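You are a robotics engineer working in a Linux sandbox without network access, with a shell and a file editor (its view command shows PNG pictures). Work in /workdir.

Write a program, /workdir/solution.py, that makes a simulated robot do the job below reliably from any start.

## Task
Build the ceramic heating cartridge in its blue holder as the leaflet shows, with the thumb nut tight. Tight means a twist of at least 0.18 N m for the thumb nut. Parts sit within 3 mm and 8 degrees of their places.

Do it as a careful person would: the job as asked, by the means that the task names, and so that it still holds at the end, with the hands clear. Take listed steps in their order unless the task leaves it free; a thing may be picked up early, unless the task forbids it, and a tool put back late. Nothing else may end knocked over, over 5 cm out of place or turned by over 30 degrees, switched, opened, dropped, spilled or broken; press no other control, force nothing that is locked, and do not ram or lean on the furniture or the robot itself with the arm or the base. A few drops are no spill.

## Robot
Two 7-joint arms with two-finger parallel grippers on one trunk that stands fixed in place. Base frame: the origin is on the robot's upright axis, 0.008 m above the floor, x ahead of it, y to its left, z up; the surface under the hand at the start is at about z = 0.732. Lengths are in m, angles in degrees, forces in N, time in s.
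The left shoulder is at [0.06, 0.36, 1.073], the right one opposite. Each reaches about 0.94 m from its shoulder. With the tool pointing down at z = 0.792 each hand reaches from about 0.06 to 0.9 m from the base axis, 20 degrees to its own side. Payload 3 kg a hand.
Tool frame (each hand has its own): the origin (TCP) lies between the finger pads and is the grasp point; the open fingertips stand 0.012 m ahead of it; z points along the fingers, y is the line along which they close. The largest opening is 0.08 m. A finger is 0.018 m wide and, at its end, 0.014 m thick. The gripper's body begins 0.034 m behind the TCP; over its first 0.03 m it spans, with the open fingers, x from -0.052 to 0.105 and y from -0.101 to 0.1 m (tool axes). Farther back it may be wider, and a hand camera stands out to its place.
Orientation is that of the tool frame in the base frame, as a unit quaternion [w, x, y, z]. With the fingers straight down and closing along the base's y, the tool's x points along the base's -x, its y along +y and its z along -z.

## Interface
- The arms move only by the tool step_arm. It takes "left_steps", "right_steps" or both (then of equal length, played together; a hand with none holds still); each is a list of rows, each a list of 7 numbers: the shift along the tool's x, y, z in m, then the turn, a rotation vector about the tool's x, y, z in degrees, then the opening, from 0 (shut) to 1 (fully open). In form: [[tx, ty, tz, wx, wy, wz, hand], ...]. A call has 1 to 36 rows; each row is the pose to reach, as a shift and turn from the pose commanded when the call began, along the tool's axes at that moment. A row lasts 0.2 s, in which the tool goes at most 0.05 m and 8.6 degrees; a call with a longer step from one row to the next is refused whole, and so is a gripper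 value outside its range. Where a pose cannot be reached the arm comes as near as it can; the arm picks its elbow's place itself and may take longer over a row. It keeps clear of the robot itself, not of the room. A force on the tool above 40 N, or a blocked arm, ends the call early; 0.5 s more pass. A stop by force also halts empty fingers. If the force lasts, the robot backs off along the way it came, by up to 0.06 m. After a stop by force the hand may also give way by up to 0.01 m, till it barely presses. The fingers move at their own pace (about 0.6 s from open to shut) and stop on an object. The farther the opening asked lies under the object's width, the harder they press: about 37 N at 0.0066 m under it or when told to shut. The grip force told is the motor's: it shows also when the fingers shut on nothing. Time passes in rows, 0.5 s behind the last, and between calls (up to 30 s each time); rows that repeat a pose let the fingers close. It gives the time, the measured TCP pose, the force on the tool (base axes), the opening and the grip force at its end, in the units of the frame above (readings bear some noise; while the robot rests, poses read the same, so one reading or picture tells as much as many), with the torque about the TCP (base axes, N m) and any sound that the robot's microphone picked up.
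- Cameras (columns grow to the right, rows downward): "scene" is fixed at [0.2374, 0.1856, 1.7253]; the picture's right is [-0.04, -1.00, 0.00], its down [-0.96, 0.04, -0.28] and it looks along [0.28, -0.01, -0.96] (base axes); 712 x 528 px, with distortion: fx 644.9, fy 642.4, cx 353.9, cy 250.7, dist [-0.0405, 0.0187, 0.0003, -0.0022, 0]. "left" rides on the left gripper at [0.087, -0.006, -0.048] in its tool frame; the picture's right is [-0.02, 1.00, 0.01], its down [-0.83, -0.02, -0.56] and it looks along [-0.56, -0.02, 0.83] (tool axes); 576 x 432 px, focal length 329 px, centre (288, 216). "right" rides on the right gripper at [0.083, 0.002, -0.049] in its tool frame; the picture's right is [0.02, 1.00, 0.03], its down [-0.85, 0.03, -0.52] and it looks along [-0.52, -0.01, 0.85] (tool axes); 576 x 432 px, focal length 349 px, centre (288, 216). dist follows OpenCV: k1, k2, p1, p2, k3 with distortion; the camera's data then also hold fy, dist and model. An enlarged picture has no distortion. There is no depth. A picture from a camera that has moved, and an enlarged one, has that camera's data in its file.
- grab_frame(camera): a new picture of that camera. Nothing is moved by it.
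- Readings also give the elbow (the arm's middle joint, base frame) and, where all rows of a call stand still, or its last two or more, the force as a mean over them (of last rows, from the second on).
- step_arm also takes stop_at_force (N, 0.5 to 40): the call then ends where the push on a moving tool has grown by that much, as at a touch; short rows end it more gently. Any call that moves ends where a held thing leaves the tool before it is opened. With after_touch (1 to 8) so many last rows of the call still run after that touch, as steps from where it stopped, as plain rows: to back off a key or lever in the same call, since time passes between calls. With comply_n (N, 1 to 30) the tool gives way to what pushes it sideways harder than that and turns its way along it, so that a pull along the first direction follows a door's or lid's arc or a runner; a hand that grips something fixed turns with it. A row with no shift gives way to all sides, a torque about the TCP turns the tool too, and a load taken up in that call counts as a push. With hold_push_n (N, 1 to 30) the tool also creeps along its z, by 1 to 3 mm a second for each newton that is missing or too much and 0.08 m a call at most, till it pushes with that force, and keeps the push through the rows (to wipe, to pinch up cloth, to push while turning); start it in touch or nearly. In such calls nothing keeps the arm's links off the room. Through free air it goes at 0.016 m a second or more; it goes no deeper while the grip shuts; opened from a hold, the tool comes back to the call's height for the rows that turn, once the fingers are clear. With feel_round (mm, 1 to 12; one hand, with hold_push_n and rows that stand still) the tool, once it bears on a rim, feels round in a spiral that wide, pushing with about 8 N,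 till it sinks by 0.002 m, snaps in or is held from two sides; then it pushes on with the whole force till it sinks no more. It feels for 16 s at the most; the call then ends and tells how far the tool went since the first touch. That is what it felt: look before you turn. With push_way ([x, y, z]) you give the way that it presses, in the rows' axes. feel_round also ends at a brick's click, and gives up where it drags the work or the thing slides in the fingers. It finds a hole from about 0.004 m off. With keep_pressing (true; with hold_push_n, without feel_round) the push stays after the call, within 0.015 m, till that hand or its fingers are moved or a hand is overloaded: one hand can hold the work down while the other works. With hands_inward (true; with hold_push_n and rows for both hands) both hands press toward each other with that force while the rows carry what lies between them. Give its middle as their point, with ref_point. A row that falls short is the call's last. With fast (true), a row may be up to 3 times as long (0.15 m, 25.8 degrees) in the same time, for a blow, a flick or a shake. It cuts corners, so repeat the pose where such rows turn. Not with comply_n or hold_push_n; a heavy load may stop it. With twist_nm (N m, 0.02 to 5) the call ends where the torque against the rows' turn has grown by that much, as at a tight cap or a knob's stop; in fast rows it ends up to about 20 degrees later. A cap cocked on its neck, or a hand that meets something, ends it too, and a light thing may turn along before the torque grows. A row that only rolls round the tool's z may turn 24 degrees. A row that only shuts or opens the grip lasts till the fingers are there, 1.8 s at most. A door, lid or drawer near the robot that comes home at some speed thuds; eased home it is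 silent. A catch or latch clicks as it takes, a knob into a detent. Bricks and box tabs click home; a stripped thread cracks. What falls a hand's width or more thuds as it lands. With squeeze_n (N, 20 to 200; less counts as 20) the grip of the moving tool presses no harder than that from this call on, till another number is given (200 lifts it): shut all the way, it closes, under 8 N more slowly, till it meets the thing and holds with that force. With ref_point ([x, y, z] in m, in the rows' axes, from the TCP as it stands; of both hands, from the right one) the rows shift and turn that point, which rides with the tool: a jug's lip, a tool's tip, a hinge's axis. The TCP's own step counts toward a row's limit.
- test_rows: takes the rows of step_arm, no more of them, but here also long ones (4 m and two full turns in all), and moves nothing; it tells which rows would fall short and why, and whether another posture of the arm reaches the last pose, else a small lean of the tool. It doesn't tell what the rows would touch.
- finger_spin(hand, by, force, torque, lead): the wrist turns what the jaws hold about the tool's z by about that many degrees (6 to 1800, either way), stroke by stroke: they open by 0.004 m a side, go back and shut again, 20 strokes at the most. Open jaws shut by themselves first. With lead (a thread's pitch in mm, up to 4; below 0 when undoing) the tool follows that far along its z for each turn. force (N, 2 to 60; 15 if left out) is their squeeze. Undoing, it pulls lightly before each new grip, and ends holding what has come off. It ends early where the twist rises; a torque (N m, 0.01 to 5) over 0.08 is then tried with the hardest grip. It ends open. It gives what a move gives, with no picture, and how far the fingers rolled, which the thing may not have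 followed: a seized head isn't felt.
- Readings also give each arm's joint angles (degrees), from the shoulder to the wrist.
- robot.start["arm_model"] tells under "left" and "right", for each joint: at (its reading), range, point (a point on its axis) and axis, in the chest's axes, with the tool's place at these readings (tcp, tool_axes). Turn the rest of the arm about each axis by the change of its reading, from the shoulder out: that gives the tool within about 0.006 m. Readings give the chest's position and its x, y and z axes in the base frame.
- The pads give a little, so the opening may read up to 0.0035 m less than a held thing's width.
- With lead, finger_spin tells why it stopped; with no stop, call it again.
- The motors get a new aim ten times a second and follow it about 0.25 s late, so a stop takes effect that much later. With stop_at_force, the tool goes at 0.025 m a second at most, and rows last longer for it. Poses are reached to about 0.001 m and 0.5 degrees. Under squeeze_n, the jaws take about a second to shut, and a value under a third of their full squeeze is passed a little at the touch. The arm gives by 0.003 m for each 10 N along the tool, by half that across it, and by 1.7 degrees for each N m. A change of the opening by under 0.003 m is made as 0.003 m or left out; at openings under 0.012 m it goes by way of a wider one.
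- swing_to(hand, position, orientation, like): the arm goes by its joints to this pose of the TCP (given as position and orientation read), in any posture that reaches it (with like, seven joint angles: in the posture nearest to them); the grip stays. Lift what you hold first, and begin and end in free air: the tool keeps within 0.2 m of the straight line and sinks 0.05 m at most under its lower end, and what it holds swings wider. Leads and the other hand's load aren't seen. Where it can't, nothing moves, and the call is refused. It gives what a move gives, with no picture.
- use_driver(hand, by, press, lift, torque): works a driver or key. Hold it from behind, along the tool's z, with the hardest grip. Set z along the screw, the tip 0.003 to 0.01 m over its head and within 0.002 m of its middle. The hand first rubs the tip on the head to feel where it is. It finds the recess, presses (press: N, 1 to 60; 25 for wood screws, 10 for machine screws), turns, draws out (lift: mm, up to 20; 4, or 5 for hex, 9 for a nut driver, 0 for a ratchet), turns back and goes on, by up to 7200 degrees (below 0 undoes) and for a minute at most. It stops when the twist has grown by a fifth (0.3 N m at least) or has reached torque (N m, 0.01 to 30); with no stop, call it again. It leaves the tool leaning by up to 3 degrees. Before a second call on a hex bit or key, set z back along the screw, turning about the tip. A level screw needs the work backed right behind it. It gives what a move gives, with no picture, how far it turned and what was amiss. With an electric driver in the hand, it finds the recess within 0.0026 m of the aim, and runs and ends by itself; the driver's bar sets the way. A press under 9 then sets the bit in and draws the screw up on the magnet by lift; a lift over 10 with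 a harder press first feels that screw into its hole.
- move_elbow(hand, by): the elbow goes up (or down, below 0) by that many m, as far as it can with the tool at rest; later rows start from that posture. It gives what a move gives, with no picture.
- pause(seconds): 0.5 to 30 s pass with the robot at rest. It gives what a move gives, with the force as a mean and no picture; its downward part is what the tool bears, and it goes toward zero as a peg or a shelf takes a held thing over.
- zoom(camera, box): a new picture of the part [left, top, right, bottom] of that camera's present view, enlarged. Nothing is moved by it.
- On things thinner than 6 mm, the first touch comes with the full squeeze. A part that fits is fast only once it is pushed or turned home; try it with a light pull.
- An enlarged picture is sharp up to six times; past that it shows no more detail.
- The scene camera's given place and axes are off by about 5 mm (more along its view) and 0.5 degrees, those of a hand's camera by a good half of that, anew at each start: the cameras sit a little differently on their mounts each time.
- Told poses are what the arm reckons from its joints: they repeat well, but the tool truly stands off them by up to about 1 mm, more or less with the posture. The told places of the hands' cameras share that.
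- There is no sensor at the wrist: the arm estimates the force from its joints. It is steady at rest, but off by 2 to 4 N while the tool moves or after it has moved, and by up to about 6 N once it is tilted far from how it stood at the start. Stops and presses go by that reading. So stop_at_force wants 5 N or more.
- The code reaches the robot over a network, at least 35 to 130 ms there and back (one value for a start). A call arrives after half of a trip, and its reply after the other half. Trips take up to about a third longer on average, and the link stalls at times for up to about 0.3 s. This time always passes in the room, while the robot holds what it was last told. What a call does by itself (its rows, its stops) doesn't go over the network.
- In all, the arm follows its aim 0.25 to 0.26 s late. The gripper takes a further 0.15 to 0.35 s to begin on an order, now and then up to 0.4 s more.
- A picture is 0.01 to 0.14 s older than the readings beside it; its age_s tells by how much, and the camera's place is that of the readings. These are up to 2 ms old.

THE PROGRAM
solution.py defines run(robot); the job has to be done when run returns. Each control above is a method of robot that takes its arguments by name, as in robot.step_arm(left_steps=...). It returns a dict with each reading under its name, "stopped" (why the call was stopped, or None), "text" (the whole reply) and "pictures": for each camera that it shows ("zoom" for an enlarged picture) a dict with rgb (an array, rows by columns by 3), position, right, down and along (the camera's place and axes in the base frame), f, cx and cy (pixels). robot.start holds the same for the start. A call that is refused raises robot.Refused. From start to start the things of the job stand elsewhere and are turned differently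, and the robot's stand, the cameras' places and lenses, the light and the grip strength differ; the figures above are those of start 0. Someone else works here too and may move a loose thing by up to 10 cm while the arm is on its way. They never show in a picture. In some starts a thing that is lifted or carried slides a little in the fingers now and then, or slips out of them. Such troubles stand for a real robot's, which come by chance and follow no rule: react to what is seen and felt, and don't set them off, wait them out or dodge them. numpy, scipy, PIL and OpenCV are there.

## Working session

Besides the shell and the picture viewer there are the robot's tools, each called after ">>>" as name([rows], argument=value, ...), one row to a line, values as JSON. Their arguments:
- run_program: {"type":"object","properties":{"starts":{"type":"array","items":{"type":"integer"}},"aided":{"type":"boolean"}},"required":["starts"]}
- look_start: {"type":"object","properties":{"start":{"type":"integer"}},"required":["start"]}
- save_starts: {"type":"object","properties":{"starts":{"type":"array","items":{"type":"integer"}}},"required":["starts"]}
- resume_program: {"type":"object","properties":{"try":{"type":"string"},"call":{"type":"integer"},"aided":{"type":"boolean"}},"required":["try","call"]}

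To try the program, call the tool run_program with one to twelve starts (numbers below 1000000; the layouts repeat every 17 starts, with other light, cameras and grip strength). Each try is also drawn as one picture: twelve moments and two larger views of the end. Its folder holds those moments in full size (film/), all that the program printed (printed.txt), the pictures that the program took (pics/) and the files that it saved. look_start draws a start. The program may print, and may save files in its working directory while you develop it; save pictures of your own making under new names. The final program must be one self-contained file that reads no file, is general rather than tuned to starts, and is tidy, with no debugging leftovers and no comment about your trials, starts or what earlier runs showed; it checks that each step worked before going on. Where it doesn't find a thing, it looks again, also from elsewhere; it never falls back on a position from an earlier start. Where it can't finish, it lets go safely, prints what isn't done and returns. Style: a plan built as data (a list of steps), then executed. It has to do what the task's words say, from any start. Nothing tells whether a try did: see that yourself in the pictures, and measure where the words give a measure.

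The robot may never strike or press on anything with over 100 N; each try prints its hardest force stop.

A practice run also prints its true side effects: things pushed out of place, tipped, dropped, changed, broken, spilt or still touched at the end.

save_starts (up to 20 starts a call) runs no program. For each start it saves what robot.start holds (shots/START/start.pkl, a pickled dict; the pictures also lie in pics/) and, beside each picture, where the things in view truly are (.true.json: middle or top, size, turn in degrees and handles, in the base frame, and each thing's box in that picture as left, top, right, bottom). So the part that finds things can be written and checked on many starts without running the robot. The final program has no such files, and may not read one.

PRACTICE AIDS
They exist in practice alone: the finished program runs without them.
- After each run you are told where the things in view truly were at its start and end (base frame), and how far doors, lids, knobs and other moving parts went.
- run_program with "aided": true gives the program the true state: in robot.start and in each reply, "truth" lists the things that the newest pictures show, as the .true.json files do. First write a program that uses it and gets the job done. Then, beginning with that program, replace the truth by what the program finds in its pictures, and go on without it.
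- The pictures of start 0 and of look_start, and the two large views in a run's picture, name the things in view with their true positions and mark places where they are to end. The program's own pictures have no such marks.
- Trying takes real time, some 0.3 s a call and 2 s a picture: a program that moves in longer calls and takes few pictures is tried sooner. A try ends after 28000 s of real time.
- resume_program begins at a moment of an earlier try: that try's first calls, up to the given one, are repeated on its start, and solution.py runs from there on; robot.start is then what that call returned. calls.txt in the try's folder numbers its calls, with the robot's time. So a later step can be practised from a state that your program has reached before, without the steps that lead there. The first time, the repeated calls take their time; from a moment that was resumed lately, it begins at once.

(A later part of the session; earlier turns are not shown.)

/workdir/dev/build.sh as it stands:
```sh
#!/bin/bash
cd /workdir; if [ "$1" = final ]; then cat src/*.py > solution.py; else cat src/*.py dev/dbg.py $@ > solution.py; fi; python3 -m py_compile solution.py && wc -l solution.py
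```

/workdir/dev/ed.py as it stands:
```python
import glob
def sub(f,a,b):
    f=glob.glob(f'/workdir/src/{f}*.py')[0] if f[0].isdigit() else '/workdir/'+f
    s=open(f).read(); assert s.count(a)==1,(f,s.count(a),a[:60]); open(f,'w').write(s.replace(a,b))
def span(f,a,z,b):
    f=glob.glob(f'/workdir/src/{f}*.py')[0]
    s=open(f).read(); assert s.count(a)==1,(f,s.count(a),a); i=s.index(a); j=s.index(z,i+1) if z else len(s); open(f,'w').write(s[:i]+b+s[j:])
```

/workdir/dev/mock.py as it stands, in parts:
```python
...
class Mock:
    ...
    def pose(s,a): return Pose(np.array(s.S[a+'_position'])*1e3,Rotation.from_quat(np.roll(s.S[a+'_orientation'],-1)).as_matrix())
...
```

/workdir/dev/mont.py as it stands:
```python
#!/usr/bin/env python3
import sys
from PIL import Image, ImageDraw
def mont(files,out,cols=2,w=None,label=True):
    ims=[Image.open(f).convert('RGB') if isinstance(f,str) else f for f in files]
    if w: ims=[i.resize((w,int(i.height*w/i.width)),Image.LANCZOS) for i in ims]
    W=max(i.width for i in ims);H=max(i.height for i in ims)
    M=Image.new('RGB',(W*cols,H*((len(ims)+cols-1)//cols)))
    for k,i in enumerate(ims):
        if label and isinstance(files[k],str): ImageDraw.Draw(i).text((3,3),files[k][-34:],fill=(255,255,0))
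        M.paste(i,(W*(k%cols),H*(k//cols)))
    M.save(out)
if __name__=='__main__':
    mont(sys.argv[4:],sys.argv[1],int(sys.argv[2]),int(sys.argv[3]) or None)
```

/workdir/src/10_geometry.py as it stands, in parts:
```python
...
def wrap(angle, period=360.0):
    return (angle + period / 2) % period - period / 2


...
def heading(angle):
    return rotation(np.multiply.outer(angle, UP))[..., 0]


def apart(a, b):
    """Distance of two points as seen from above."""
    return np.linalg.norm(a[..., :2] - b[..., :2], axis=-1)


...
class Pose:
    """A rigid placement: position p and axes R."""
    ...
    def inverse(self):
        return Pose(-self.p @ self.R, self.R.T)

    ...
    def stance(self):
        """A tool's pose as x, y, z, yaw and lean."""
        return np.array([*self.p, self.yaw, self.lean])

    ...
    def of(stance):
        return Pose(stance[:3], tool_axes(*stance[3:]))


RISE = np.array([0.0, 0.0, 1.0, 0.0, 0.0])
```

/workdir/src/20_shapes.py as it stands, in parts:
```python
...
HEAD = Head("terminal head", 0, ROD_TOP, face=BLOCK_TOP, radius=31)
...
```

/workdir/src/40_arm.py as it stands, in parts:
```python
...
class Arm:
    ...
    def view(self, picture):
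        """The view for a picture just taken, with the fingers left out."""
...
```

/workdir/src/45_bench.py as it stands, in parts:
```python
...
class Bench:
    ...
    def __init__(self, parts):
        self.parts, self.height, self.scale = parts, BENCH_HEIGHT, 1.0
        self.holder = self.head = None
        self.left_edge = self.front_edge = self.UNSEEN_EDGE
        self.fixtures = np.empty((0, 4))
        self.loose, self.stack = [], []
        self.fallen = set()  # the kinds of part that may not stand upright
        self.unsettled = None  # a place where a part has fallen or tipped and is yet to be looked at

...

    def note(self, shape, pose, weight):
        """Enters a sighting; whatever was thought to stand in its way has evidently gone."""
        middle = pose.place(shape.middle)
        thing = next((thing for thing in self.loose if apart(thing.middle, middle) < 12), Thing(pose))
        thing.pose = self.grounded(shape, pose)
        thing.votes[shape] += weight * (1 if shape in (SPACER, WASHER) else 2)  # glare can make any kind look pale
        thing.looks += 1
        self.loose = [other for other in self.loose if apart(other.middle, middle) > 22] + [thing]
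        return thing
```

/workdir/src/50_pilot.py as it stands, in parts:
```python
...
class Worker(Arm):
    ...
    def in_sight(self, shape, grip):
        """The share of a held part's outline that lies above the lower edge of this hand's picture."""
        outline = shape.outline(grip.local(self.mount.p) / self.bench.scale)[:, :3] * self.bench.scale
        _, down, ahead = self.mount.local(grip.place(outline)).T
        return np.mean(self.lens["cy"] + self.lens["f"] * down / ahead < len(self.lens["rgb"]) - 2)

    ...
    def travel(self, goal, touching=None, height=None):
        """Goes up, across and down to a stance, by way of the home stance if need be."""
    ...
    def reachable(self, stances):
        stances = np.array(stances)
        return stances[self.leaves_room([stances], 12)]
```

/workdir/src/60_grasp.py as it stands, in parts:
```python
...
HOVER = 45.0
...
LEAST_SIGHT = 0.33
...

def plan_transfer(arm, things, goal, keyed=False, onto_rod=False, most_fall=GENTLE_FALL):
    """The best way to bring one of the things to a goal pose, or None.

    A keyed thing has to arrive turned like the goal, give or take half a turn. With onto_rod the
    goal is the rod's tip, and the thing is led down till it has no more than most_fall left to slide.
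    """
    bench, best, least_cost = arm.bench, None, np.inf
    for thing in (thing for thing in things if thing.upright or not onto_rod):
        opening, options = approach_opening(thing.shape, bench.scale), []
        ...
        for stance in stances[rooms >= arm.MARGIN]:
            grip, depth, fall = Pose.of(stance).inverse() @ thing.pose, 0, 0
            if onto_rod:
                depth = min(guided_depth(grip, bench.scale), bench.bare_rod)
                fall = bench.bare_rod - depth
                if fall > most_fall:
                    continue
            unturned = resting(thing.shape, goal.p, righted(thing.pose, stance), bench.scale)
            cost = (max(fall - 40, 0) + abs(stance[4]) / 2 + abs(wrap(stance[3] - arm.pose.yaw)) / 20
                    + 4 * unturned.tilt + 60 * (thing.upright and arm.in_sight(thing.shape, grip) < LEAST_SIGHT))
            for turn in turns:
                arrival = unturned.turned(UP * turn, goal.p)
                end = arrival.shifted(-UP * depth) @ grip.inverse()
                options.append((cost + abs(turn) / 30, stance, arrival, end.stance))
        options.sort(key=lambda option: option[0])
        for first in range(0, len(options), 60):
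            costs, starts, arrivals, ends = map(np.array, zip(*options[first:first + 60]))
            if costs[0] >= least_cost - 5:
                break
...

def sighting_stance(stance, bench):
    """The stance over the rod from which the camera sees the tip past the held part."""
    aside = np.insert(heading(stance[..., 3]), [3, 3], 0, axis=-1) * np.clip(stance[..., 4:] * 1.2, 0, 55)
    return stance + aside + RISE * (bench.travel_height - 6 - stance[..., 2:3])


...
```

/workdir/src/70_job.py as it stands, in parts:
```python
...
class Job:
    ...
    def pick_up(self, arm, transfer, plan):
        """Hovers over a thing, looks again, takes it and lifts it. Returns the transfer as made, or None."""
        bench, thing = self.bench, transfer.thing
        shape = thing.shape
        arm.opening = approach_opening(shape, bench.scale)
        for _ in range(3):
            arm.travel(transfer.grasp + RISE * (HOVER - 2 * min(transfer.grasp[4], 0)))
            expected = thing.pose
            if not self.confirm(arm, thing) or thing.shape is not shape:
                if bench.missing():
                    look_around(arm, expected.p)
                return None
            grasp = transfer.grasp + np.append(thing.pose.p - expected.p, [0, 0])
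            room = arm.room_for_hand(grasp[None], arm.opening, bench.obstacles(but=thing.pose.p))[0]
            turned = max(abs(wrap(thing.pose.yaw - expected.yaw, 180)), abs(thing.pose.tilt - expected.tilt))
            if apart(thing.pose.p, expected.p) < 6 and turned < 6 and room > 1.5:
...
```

```bash
cd /workdir && cp solution.py /tmp/sol_032.py && cp -r src /tmp/src_032 && grep -n "PRINT" runs/032_start121/log.txt | cut -c1-150; n=$(grep -n "is not in the fingers" runs/032_start121/log.txt | head -1 | cut -d: -f1); sed -n "$((n-12)),$((n+60))p" runs/032_start121/log.txt | cut -c1-200
```

```text
5:PRINT Done: find the holder [7s]
61:PRINT Done: survey the bench [45s]
96:PRINT Done: find the parts [87s]
134:PRINT Done: calibrate the camera from close by [114s]
164:PRINT Done: seat the terminal head in the holder [152s]
189:PRINT Done: put a white spacer on the rod [185s]
215:PRINT Done: put a white spacer on the rod [220s]
228:PRINT Trouble with 'put a wound segment on the rod': the left arm was stopped on its way: stopped in row 6 (left hand): the held thing left the to
289:PRINT Done: put a wound segment on the rod [299s]
314:PRINT Done: put a wound segment on the rod [330s]
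327:PRINT Trouble with 'put a wound segment on the rod': the wound segment is not in the fingers [341s]
362:PRINT Done: put a wound segment on the rod [378s]
505:PRINT Trouble with 'put a wound segment on the rod': the wound segment could not be picked up [501s]
646:PRINT Trouble with 'put a wound segment on the rod': the wound segment could not be picked up [616s]
800:PRINT Trouble with 'put a wound segment on the rod': the wound segment could not be picked up [738s]
946:PRINT Trouble with 'put a wound segment on the rod': the wound segment could not be picked up [863s]
949:PRINT Not done: put a wound segment on the rod; put a brown end piece on the rod; put a thick washer on the rod; put a thumb nut on the rod; screw
  PLAN_TRANSFER ('left', ('wound segment', array([468.88, 170.36, 749.25, 270.  ,   0.  ]), <[617.81 166.88 944.62] yaw 80.4 tilt 0.0>)) (0.7s)
#281 t=347.7 l step_arm n=11  p=[470.  170.1 794.3] yaw -89.7 lean 0.1 w=53.4 g=0.0 F=[-0.5  1.4  0.8] M=0.17 q=[ 35  19  -9 145   9  16 -71]  
  rec#160 [469. 173. 731.] wound segment <[468.62 172.46 730.5 ] yaw 73.5 tilt 0.0> [0.83, 0.76, 0.33, 0.32, 0.16, 0.95, 0.18]
  rec#161 [509. 192. 731.] None None [0.22, 0.2, 0.14, 0.2, 0.11, 0.18, 0.22, 0.26]
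  rec#162 [476. 200. 731.] None None [0.19, 0.19, 0.32, 0.23, 0.22, 0.34, 0.31, 0.2]
  rec#163 [547. 176. 731.] None None [0.18, 0.24, 0.09, 0.07, 0.1, 0.24, 0.22, 0.1]
  fit#164 confirm wound segment <[468.59 172.58 730.6 ] yaw 73.5 tilt 0.0> sup 0.96 moved [-0.02  0.12 -0.01] [0.96]
#288 t=350.9 l step_arm n=2  p=[468.3 170.  772.1] yaw -90.2 lean 0.1 w=53.4 g=0.0 F=[-1.3  0.4  1.5] M=0.2 q=[ 34  22  -7 145  10  13 -73]  
#289 t=352.6 l step_arm n=5 {'stop_at_force': 8} p=[468.9 169.1 749.2] yaw -90.2 lean 0.1 w=53.4 g=0.0 F=[ 1.6  1.1 -0.6] M=0.05 q=[ 32  26  -5 143  11  10 -74]  
#290 t=354.2 l step_arm n=3  p=[468.2 169.4 749.2] yaw -90.2 lean 0.1 w=38.2 g=43.1 F=[-0.1  1.5  0.3] M=0.11 q=[ 32  26  -5 143  11  10 -74]  
  fit#165 check_grip wound segment <[467.88 172.72 730.81] yaw 73.0 tilt 0.0> sup 0.98 moved [-0.1   0.48  0.19] [0.98]
#292 t=355.7 l step_arm n=4  p=[467.7 169.5 794. ] yaw -90.2 lean 0.1 w=0.0 g=33.0 F=[-0.3  0.4 -1. ] M=-0.06 q=[ 35  18  -8 146   8  16 -71] stopped in row 4 (left hand): the held thing left the tool
PRINT Trouble with 'put a wound segment on the rod': the wound segment is not in the fingers [341s]
#293 t=356.6 r step_arm n=1  p=[ 450.6 -449.3 1092.3] yaw 20.0 lean -0.1 w=80.0 g=0.1 F=[-0.6  1.5  1.1] M=0.02 q=[  7 -28 -18 142  -9  65 -25]  
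#294 t=358.2 l step_arm n=3  p=[467.7 169.5 794. ] yaw -90.2 lean 0.1 w=40.0 g=0.1 F=[-0.4  0.5 -1.1] M=-0.06 q=[ 35  18  -8 146   8  16 -71]  
#295 t=362.2 l step_arm n=17  p=[468.  169.8 996. ] yaw -90.2 lean 0.1 w=40.0 g=0.0 F=[0.7 2.2 1.7] M=0.06 q=[ 35 -11 -10 143  -3  48 -63]  
#296 t=363.6 l step_arm n=3  p=[473.5 206.  994.9] yaw -90.1 lean 15.1 w=40.0 g=0.0 F=[0.1 0.8 0.2] M=0.13 q=[ 32  -9  -7 140 -18  57 -54]  
  rec#166 [471. 185. 731.] wound segment <[470.94 172.2  730.42] yaw 71.1 tilt 0.0> [0.83, 0.74, 0.22, 0.21, 0.26, 0.97, 0.29]
  rec#167 [516. 227. 731.] None None [0.03, 0.02, 0.03, 0.04, 0.04, 0.05]
  rec#168 [687. 282. 731.] None None [0.17, 0.15, 0.21, 0.18, 0.19, 0.16, 0.21, 0.29]
  rec#169 [493. 241. 731.] None None [0.04, 0.03, 0.02, 0.03, 0.04, 0.09]
  rec#170 [428. 300. 731.] None None [0.0, 0.0, 0.01, 0.0, 0.01, 0.01, 0.01, 0.02]
  rec#171 [500. 270. 731.] None None [0.02, 0.01, 0.02, 0.02, 0.02, 0.04]
  rec#172 [678. 305. 731.] None None [0.11, 0.08, 0.85, 0.88, 0.18, 0.88, 0.85, 0.31]
  LOOK_AROUND [('thumb', 1, [684.0, 325.0]), ('brown', 1, [692.0, 251.0]), ('thick', 1, [691.0, 143.0]), ('wound', 1, [492.0, -163.0]), ('wound', 1, [471.0, 172.0])] (7.2s)
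  PLAN_TRANSFER ('left', ('wound segment', array([470.94, 169.2 , 749.25, 270.  ,   0.  ]), <[617.81 166.88 944.62] yaw 80.4 tilt 0.0>)) (0.4s)
#305 t=369.8 l step_arm n=10  p=[470.2 168.5 794.1] yaw -90.2 lean 0.0 w=52.9 g=0.0 F=[-1.3  2.   1. ] M=0.0 q=[ 35  19  -8 145   9  16 -72]  
  rec#173 [471. 172. 731.] wound segment <[470.57 172.17 730.56] yaw 71.1 tilt 0.0> [0.81, 0.73, 0.33, 0.31, 0.15, 0.92, 0.39]
  rec#174 [512. 190. 731.] None None [0.17, 0.15, 0.17, 0.22, 0.11, 0.22, 0.16, 0.22]
  rec#175 [546. 173. 731.] None None [0.25, 0.23, 0.1, 0.22, 0.09, 0.23, 0.26, 0.07]
  fit#176 confirm wound segment <[470.74 172.29 730.58] yaw 71.0 tilt 0.0> sup 0.96 moved [ 0.17  0.13 -0.03] [0.96]
#311 t=372.5 l step_arm n=2  p=[470.9 170.  773.1] yaw -89.6 lean 0.0 w=52.9 g=0.0 F=[0.  1.9 1.4] M=0.16 q=[ 34  22  -7 144  11  14 -73]  
#312 t=374.2 l step_arm n=5 {'stop_at_force': 8} p=[470.7 169.8 749.2] yaw -90.2 lean 0.0 w=52.9 g=0.1 F=[-0.7  2.3  1.4] M=0.19 q=[ 32  27  -5 143  11  11 -74]  
#313 t=375.8 l step_arm n=3  p=[470.5 169.8 749.2] yaw -90.2 lean 0.0 w=37.9 g=43.1 F=[-1.1  2.2  1.5] M=0.22 q=[ 32  27  -5 143  11  11 -74]  
  fit#177 check_grip wound segment <[470.11 172.42 730.56] yaw 70.3 tilt 0.0> sup 0.97 moved [-0.15 -0.03 -0.05] [0.97]
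#315 t=377.4 l step_arm n=4  p=[470.5 169.2 794.1] yaw -90.2 lean 0.0 w=37.9 g=43.2 F=[ 0.4  2.  -1. ] M=0.13 q=[ 34  19  -8 145   8  16 -71]  
#316 t=381.4 l step_arm n=16  p=[620.2 164.3 988.3] yaw -79.9 lean 0.1 w=37.9 g=42.9 F=[ 0.6  1.4 -0.7] M=0.16 q=[ 34  13 -16 114   4  53 -64]  
  fit#178 check_grip wound segment <[619.18 167.04 969.7 ] yaw 81.0 tilt 0.8> sup 0.96 moved [-0.22 -0.29  0.03] [0.96, 0.64, 0.35, 0.25]
  fit#179 sight_rod rod's tip <[617.71 166.55 738.78] yaw 80.5 tilt 0.0> sup 0.81 moved [-0.06 -0.09 -0.06] 
#319 t=382.8 l step_arm n=2  p=[618.  164.3 975.7] yaw -80.2 lean -0.2 w=37.9 g=43.1 F=[-0.6  0.7 -0.2] M=0.17 q=[ 34  14 -15 116   5  50 -64]  
#320 t=383.6 l step_arm n=1  p=[618.  164.2 969.4] yaw -80.8 lean 0.3 w=37.9 g=43.3 F=[-0.5  0.9 -0.3] M=0.25 q=[ 34  14 -15 116   4  50 -64]  
#321 t=384.4 l step_arm n=1  p=[618.7 163.5 965.3] yaw -80.4 lean 0.1 w=37.9 g=42.7 F=[0.5 2.5 0.1] M=0.16 q=[ 34  15 -15 117   4  49 -64]  
#322 t=386.1 l step_arm n=5 {'stop_at_force': 6} p=[619.  163.7 957.3] yaw -80.3 lean 0.1 w=37.9 g=42.9 F=[ 2.   1.6 -0.8] M=0.22 q=[ 34  15 -15 117   5  48 -64]  
#323 t=389.7 l step_arm n=15 {'stop_at_force': 6} p=[618.5 163.9 915.5] yaw -80.3 lean 0.1 w=37.9 g=43.2 F=[0.2 1.7 0.1] M=0.13 q=[ 33  19 -14 118   6  43 -65]  
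#324 t=391.1 l step_arm n=3  p=[618.6 163.9 915.6] yaw -80.3 lean 0.1 w=52.9 g=0.1 F=[0.2 1.8 0.6] M=0.12 q=[ 33  19 -14 118   6  43 -65]  
#325 t=393.2 l step_arm n=7  p=[618.3 164.  994.7] yaw -80.4 lean 0.3 w=52.9 g=0.1 F=[-0.7  1.8 -0.2] M=0.07 q=[ 33  12 -14 114   4  54 -63]  
  fit#180 find_top_part wound segment <[616.8 165.9 857.7] yaw 80.6 tilt 0.0> sup 0.79 moved [ 0.16 -0.32 -0.49] [0.79]
PRINT Done: put a wound segment on the rod [378s]
  PLAN_TRANSFER ('left', None) (0.0s)
  PLAN_TRANSFER ('left', ('wound segment', array([ 494.16, -151.95,  750.19,   80.3 ,   50.  ]), <[576.57 382.49 735.71] yaw 10.3 tilt 15.1>)) (0.3s)
#327 t=399.0 l step_arm n=23  p=[ 508.8 -113.8  996.4] yaw 60.9 lean 44.2 w=52.9 g=0.0 F=[-0.7  4.1 -1.1] M=0.18 q=[ 48  22 -12 106  58  62  64]  
#328 t=401.6 l step_arm n=9  p=[ 494.7 -151.9  795.1] yaw 80.2 lean 50.3 w=52.9 g=0.1 F=[ 1.5  3.2 -0.6] M=-0.02 q=[ 49  42  -6 105  94  42  45]  
  rec#181 [ 494. -152.  731.] None None [0.26, 0.29, 0.32, 0.31, 0.1, 0.26, 0.31, 0.67]
  rec#182 [ 497. -160.  731.] None None [0.27, 0.33, 0.24, 0.28, 0.2, 0.31, 0.34, 0.63]
  rec#183 [ 520. -186.  731.] None None [0.06, 0.07, 0.1, 0.12, 0.12, 0.12, 0.1, 0.3]
#333 t=406.9 l step_arm n=16  p=[ 462.5 -169.7  995.3] yaw 20.3 lean 14.9 w=52.9 g=0.0 F=[-0.1  0.7 -0.3] M=0.17 q=[ 60  28 -13  90  21  69  60]  
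  rec#184 [ 490. -166.  731.] wound segment <[ 493.85 -163.46  750.12] yaw 80.5 tilt 90.0> [0.2, 0.19, 0.2, 0.21, 0.19, 0.2, 0.15, 0.73]
  rec#185 [ 515. -168.  731.] wound segment <[ 493.97 -163.39  750.08] yaw 80.4 tilt 90.0> [0.19, 0.16, 0.26, 0.27, 0.18, 0.27, 0.26, 0.78]
  rec#186 [ 502. -100.  731.] None None [0.05, 0.04, 0.05, 0.06, 0.06, 0.12]
  rec#187 [ 690. -133.  731.] None None [0.02, 0.01, 0.02, 0.02, 0.01, 0.02, 0.02, 0.03]
  LOOK_AROUND [('thumb', 1, [684.0, 325.0]), ('brown', 1, [692.0, 251.0]), ('thick', 1, [691.0, 143.0]), ('wound', 1, [494.0, -163.0])] (5.8s)
#339 t=409.6 r step_arm n=1  p=[ 450.4 -449.8 1092.2] yaw 20.0 lean -0.0 w=80.0 g=0.1 F=[-0.5  0.2  0.7] M=-0.21 q=[  7 -28 -18 142  -9  65 -25]  
  PLAN_TRANSFER ('left', None) (0.0s)
  PLAN_TRANSFER ('left', ('wound segment', array([ 495.72, -152.3 ,  750.17,   80.48,   50.  ]), <[576.59 382.48 735.68] yaw 10.5 tilt 15.0>)) (0.3s)
#340 t=413.7 l step_arm n=16  p=[ 495.1 -152.7  796. ] yaw 80.5 lean 50.1 w=52.9 g=0.2 F=[ 0.   2.1 -0.3] M=0.06 q=[ 49  42  -6 105  94  42  46]  
  rec#188 [ 496. -153.  731.] None None [0.27, 0.24, 0.27, 0.32, 0.08, 0.33, 0.33, 0.73]
  rec#189 [ 496. -160.  731.] None None [0.25, 0.37, 0.31, 0.36, 0.1, 0.39, 0.37, 0.64]
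  rec#190 [ 519. -189.  731.] None None [0.07, 0.04, 0.09, 0.08, 0.1, 0.22]
#345 t=419.0 l step_arm n=16  p=[ 463.  -168.7  995.3] yaw 20.6 lean 15.2 w=52.9 g=0.1 F=[ 0.9  2.4 -1. ] M=0.19 q=[ 60  28 -13  91  22  69  60]  
  rec#191 [ 490. -165.  731.] wound segment <[ 494.59 -163.56  750.14] yaw 80.4 tilt 89.9> [0.19, 0.21, 0.14, 0.19, 0.19, 0.2, 0.18, 0.76]
  rec#192 [ 516. -168.  731.] wound segment <[ 493.73 -163.3   750.14] yaw 80.4 tilt 90.0> [0.21, 0.17, 0.29, 0.24, 0.15, 0.28, 0.31, 0.8]
  rec#193 [ 501. -103.  731.] None None [0.04, 0.09, 0.04, 0.04, 0.06, 0.09, 0.08, 0.05]
  rec#194 [ 685. -159.  731.] None None [0.01, 0.01, 0.01, 0.01, 0.01, 0.01, 0.01, 0.01]
```

```bash
cd /workdir && R=runs/032_start121; python3 dev/mont.py /tmp/m.png 3 420 $R/fit181_0.jpg $R/fit184_0.jpg $R/fit188_0.jpg; grep -n "confirm\|w=3[5-9]\|stopped" $R/log.txt | awk -F: '$1>362' | cut -c1-210 | head -40
```

```text
934:  fit#512 confirm wound segment <[ 493.12 -163.01  749.73] yaw 80.4 tilt 89.8> sup 0.89 moved [-0.36  0.09 -0.43] 
937:#858 t=897.4 l step_arm n=3  p=[ 494.6 -152.3  750.3] yaw 80.6 lean 50.1 w=38.9 g=42.8 F=[ 1.6  2.4 -1. ] M=-0.03 q=[ 37  48   8 102  91  34  41]  
938:#859 t=898.8 l step_arm n=4  p=[ 494.4 -151.9  794.9] yaw 80.6 lean 50.0 w=38.9 g=43.2 F=[ 0.7  2.9 -1.6] M=-0.04 q=[ 37  42   8 105  88  35  45]  
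939:#860 t=904.1 l step_arm n=23  p=[549.4 188.8 995.3] yaw 35.9 lean 2.6 w=38.9 g=42.6 F=[1.  1.1 0.3] M=0.08 q=[ 29   1 -10 129   3  52  53]  
940:#861 t=908.1 l step_arm n=17  p=[578.8 383.7 790.5] yaw 10.7 lean -24.7 w=38.9 g=42.7 F=[-1.1  1.9  1.1] M=0.2 q=[ 13  29 -17 144 -14 -17  24]  
941:#862 t=909.4 l step_arm n=3  p=[580.  382.6 758.7] yaw 10.6 lean -24.7 w=38.9 g=42.8 F=[0.  1.  1.1] M=0.12 q=[ 13  35 -16 142 -12 -20  25]  
942:#863 t=911.8 l step_arm n=7 {'stop_at_force': 6} p=[579.4 382.7 746.7] yaw 10.7 lean -24.9 w=38.9 g=42.9 F=[0.2 0.5 2.7] M=-0.02 q=[ 11  37 -13 141  -7 -22  20] stopped in row 7 (left hand): the force on th
```

View /tmp/m.png

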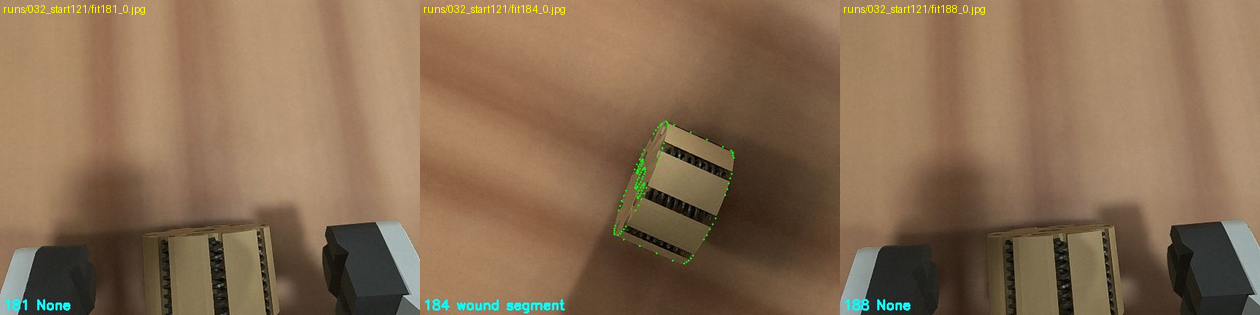

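```bash
cd /workdir && cat > /tmp/e.py <<'E'
import sys; sys.path.insert(0,'dev')
from ed import *
sub('45','''        self.fallen = set()''','''        self.grasps_tried = np.empty((0, 5))
        self.fallen = set()''')
sub('45','''    def note(self,''','''    def tries_like(self, grasp):
        """How often a grasp much like this one has been tried; the same lean from another side counts for less."""
        tried = self.grasps_tried[(apart(self.grasps_tried, grasp) < 15) & (abs(self.grasps_tried[:, 4] - grasp[4]) < 5)]
        return np.sum(np.where(abs(wrap(tried[:, 3] - grasp[3])) < 25, 1, 0.3))

    def note(self,''')
sub('60','''            cost = (max(fall - 40, 0) + abs(stance[4]) / 2 + abs(wrap(stance[3] - arm.pose.yaw)) / 20
                    + 4 * unturned.tilt + 60 * (thing.upright and arm.in_sight(thing.shape, grip) < LEAST_SIGHT))
''','''            cost = max(fall - 40, 0) + 4 * unturned.tilt + awkwardness(arm, thing, stance)
''')
sub('60','''def plan_transfer(''','''def awkwardness(arm, thing, grasp):
    """What speaks against a grasp: its lean, the wrist's turn, a poor view of the held thing, earlier tries."""
    blind = thing.upright and arm.in_sight(thing.shape, Pose.of(grasp).inverse() @ thing.pose) < LEAST_SIGHT
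    return abs(grasp[4]) / 2 + abs(wrap(grasp[3] - arm.pose.yaw)) / 20 + 60 * blind + 25 * arm.bench.tries_like(grasp)


def plan_transfer(''')
sub('60','''def sighting_stance(stance, bench):
    """The stance over the rod from which the camera sees the tip past the held part."""
    aside = np.insert(heading(stance[..., 3]), [3, 3], 0, axis=-1) * np.clip(stance[..., 4:] * 1.2, 0, 55)
    return stance + aside + RISE * (bench.travel_height - 6 - stance[..., 2:3])
''','''def drawn_back(stance, by):
    """A stance shifted level, away from the camera's side."""
    return stance + np.insert(heading(stance[..., 3]), [3, 3], 0, axis=-1) * by


def hover_stance(arm, thing, grasp):
    """The stance over a grasp, drawn back if need be, from which the camera has the thing in view."""
    def sight(stance):
        return min(arm.in_sight(thing.shape, Pose.of(stance).inverse() @ thing.pose), 0.9)

    over = grasp + RISE * (HOVER - 2 * min(grasp[4], 0))
    if thing.shape is HEAD or sight(over) == 0.9:
        return over
    return max([over, *arm.reachable([drawn_back(over, by) for by in (12, 24)])], key=sight)


def sighting_stance(stance, bench):
    """The stance over the rod from which the camera sees the tip past the held part."""
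    aside = drawn_back(stance, np.clip(stance[..., 4:] * 1.2, 0, 55))
    return aside + RISE * (bench.travel_height - 6 - stance[..., 2:3])
''')
sub('70','''            arm.travel(transfer.grasp + RISE * (HOVER - 2 * min(transfer.grasp[4], 0)))
''','''            bench.grasps_tried = np.vstack([bench.grasps_tried, transfer.grasp])
            arm.travel(hover_stance(arm, thing, transfer.grasp))
''')
sub('45','''        tried = self.grasps_tried[(apart(self.grasps_tried, grasp) < 15) & (abs(self.grasps_tried[:, 4] - grasp[4]) < 5)]
''','''        tried = self.grasps_tried
        tried = tried[(apart(tried, grasp) < 15) & (abs(tried[:, 4] - grasp[4]) < 5)]
''')
E
python3 /tmp/e.py; awk 'length>120{print FILENAME": "FNR": "length}' src/*.py; dev/build.sh; sed -n 216,232p runs/032_start121/log.txt | cut -c1-220; for r in runs/032_*; do echo $r $(grep -c "sight_rod" $r/log.txt) $(grep -c "left the tool" $r/log.txt) $(grep -c finger_spin $r/log.txt) $(grep -c LOOK_AROUND $r/log.txt); done
```

```text
1980 solution.py
  PLAN_TRANSFER ('left', ('wound segment', array([ 490.3 , -152.64,  749.26,  165.  ,   45.  ]), <[617.72 166.92 944.62] yaw 80.6 tilt 0.0>)) (1.1s)
#185 t=238.3 l step_arm n=17  p=[ 491.6 -153.4  793.6] yaw 165.1 lean 45.3 w=52.6 g=0.0 F=[0.1 2.7 4.2] M=0.0 q=[  38   42   15  107 -108   33  -51]  
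  rec#115 [ 493. -153.  731.] wound segment <[ 494.32 -154.33  730.42] yaw 44.5 tilt 0.0> [0.82, 0.73, 0.31, 0.32, 0.15, 0.94]
  rec#116 [ 551. -170.  731.] None None [0.07, 0.08, 0.12, 0.04, 0.15]
  rec#117 [ 505. -183.  731.] None None [0.23, 0.26, 0.17, 0.18, 0.12, 0.25, 0.27]
  fit#118 confirm wound segment <[ 494.32 -154.36  730.34] yaw 44.6 tilt 0.0> sup 0.94 moved [ 0.01 -0.03 -0.28] [0.94]
#191 t=240.9 l step_arm n=2  p=[ 492.1 -153.   773.5] yaw 165.0 lean 45.1 w=52.6 g=0.0 F=[0.1 2.5 4.8] M=0.03 q=[  38   44   14  106 -110   32  -49]  
#192 t=242.7 l step_arm n=5 {'stop_at_force': 8} p=[ 491.8 -153.1  749.1] yaw 165.0 lean 45.1 w=52.6 g=0.0 F=[0.8 1.5 3.1] M=-0.01 q=[  39   48   14  104 -112   33  -47]  
#193 t=244.4 l step_arm n=3  p=[ 491.7 -153.1  749.3] yaw 165.0 lean 45.1 w=37.9 g=43.3 F=[1.  1.7 3.1] M=-0.01 q=[  39   48   14  104 -112   33  -47]  
  fit#119 check_grip wound segment <[ 494.62 -153.58  730.57] yaw 44.7 tilt 0.0> sup 0.98 moved [-0.41  0.08 -0.05] [0.98]
#195 t=245.9 l step_arm n=4  p=[ 491.8 -153.8  793.8] yaw 165.0 lean 45.0 w=37.9 g=43.1 F=[-1.1  0.8  2.4] M=0.04 q=[  38   42   14  107 -108   32  -51]  
#196 t=247.7 l step_arm n=23  p=[ 491.6 -153.2  913.4] yaw 165.0 lean 45.0 w=0.0 g=29.4 F=[-0.2  1.1  2.8] M=0.08 q=[ 35  27  17 114 -92  30 -66] stopped in row 6 (left hand): the held thing left the tool; the commanded 
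PRINT Trouble with 'put a wound segment on the rod': the left arm was stopped on its way: stopped in row 6 (left hand): the held thing left the tool; the commanded pose is now the measured one [232s]
#197 t=248.5 r step_arm n=1  p=[ 450.4 -449.  1092.3] yaw 20.0 lean -0.1 w=80.0 g=0.1 F=[-0.5  0.6  1.7] M=-0.17 q=[  7 -28 -18 142  -9  65 -25]  
#198 t=249.8 l step_arm n=3  p=[ 491.4 -153.5  913.4] yaw 165.1 lean 45.1 w=0.0 g=29.1 F=[0.1 0.8 3.4] M=0.09 q=[ 35  27  17 114 -92  30 -66]  
#199 t=251.4 l step_arm n=3  p=[ 491.4 -153.5  913.4] yaw 165.1 lean 45.1 w=40.0 g=0.1 F=[0.1 0.9 3.3] M=0.07 q=[ 35  27  17 114 -92  30 -66]  
#200 t=253.4 l step_arm n=7  p=[ 491.2 -153.1  994.8] yaw 165.0 lean 45.0 w=40.0 g=0.1 F=[-0.1  1.2  1.8] M=-0.18 q=[ 33  18  20 116 -78  30 -80]  
runs/032_start115 9 0 3 1
runs/032_start116 9 3 3 3
runs/032_start117 9 0 3 1
runs/032_start118 9 0 2 1
runs/032_start119 9 1 3 2
runs/032_start120 9 1 3 3
runs/032_start121 5 3 0 41
runs/032_start122 9 0 2 1
runs/032_start123 9 1 2 2
runs/032_start124 9 0 2 1
runs/032_start125 9 0 2 1
runs/032_start126 9 0 3 1
```

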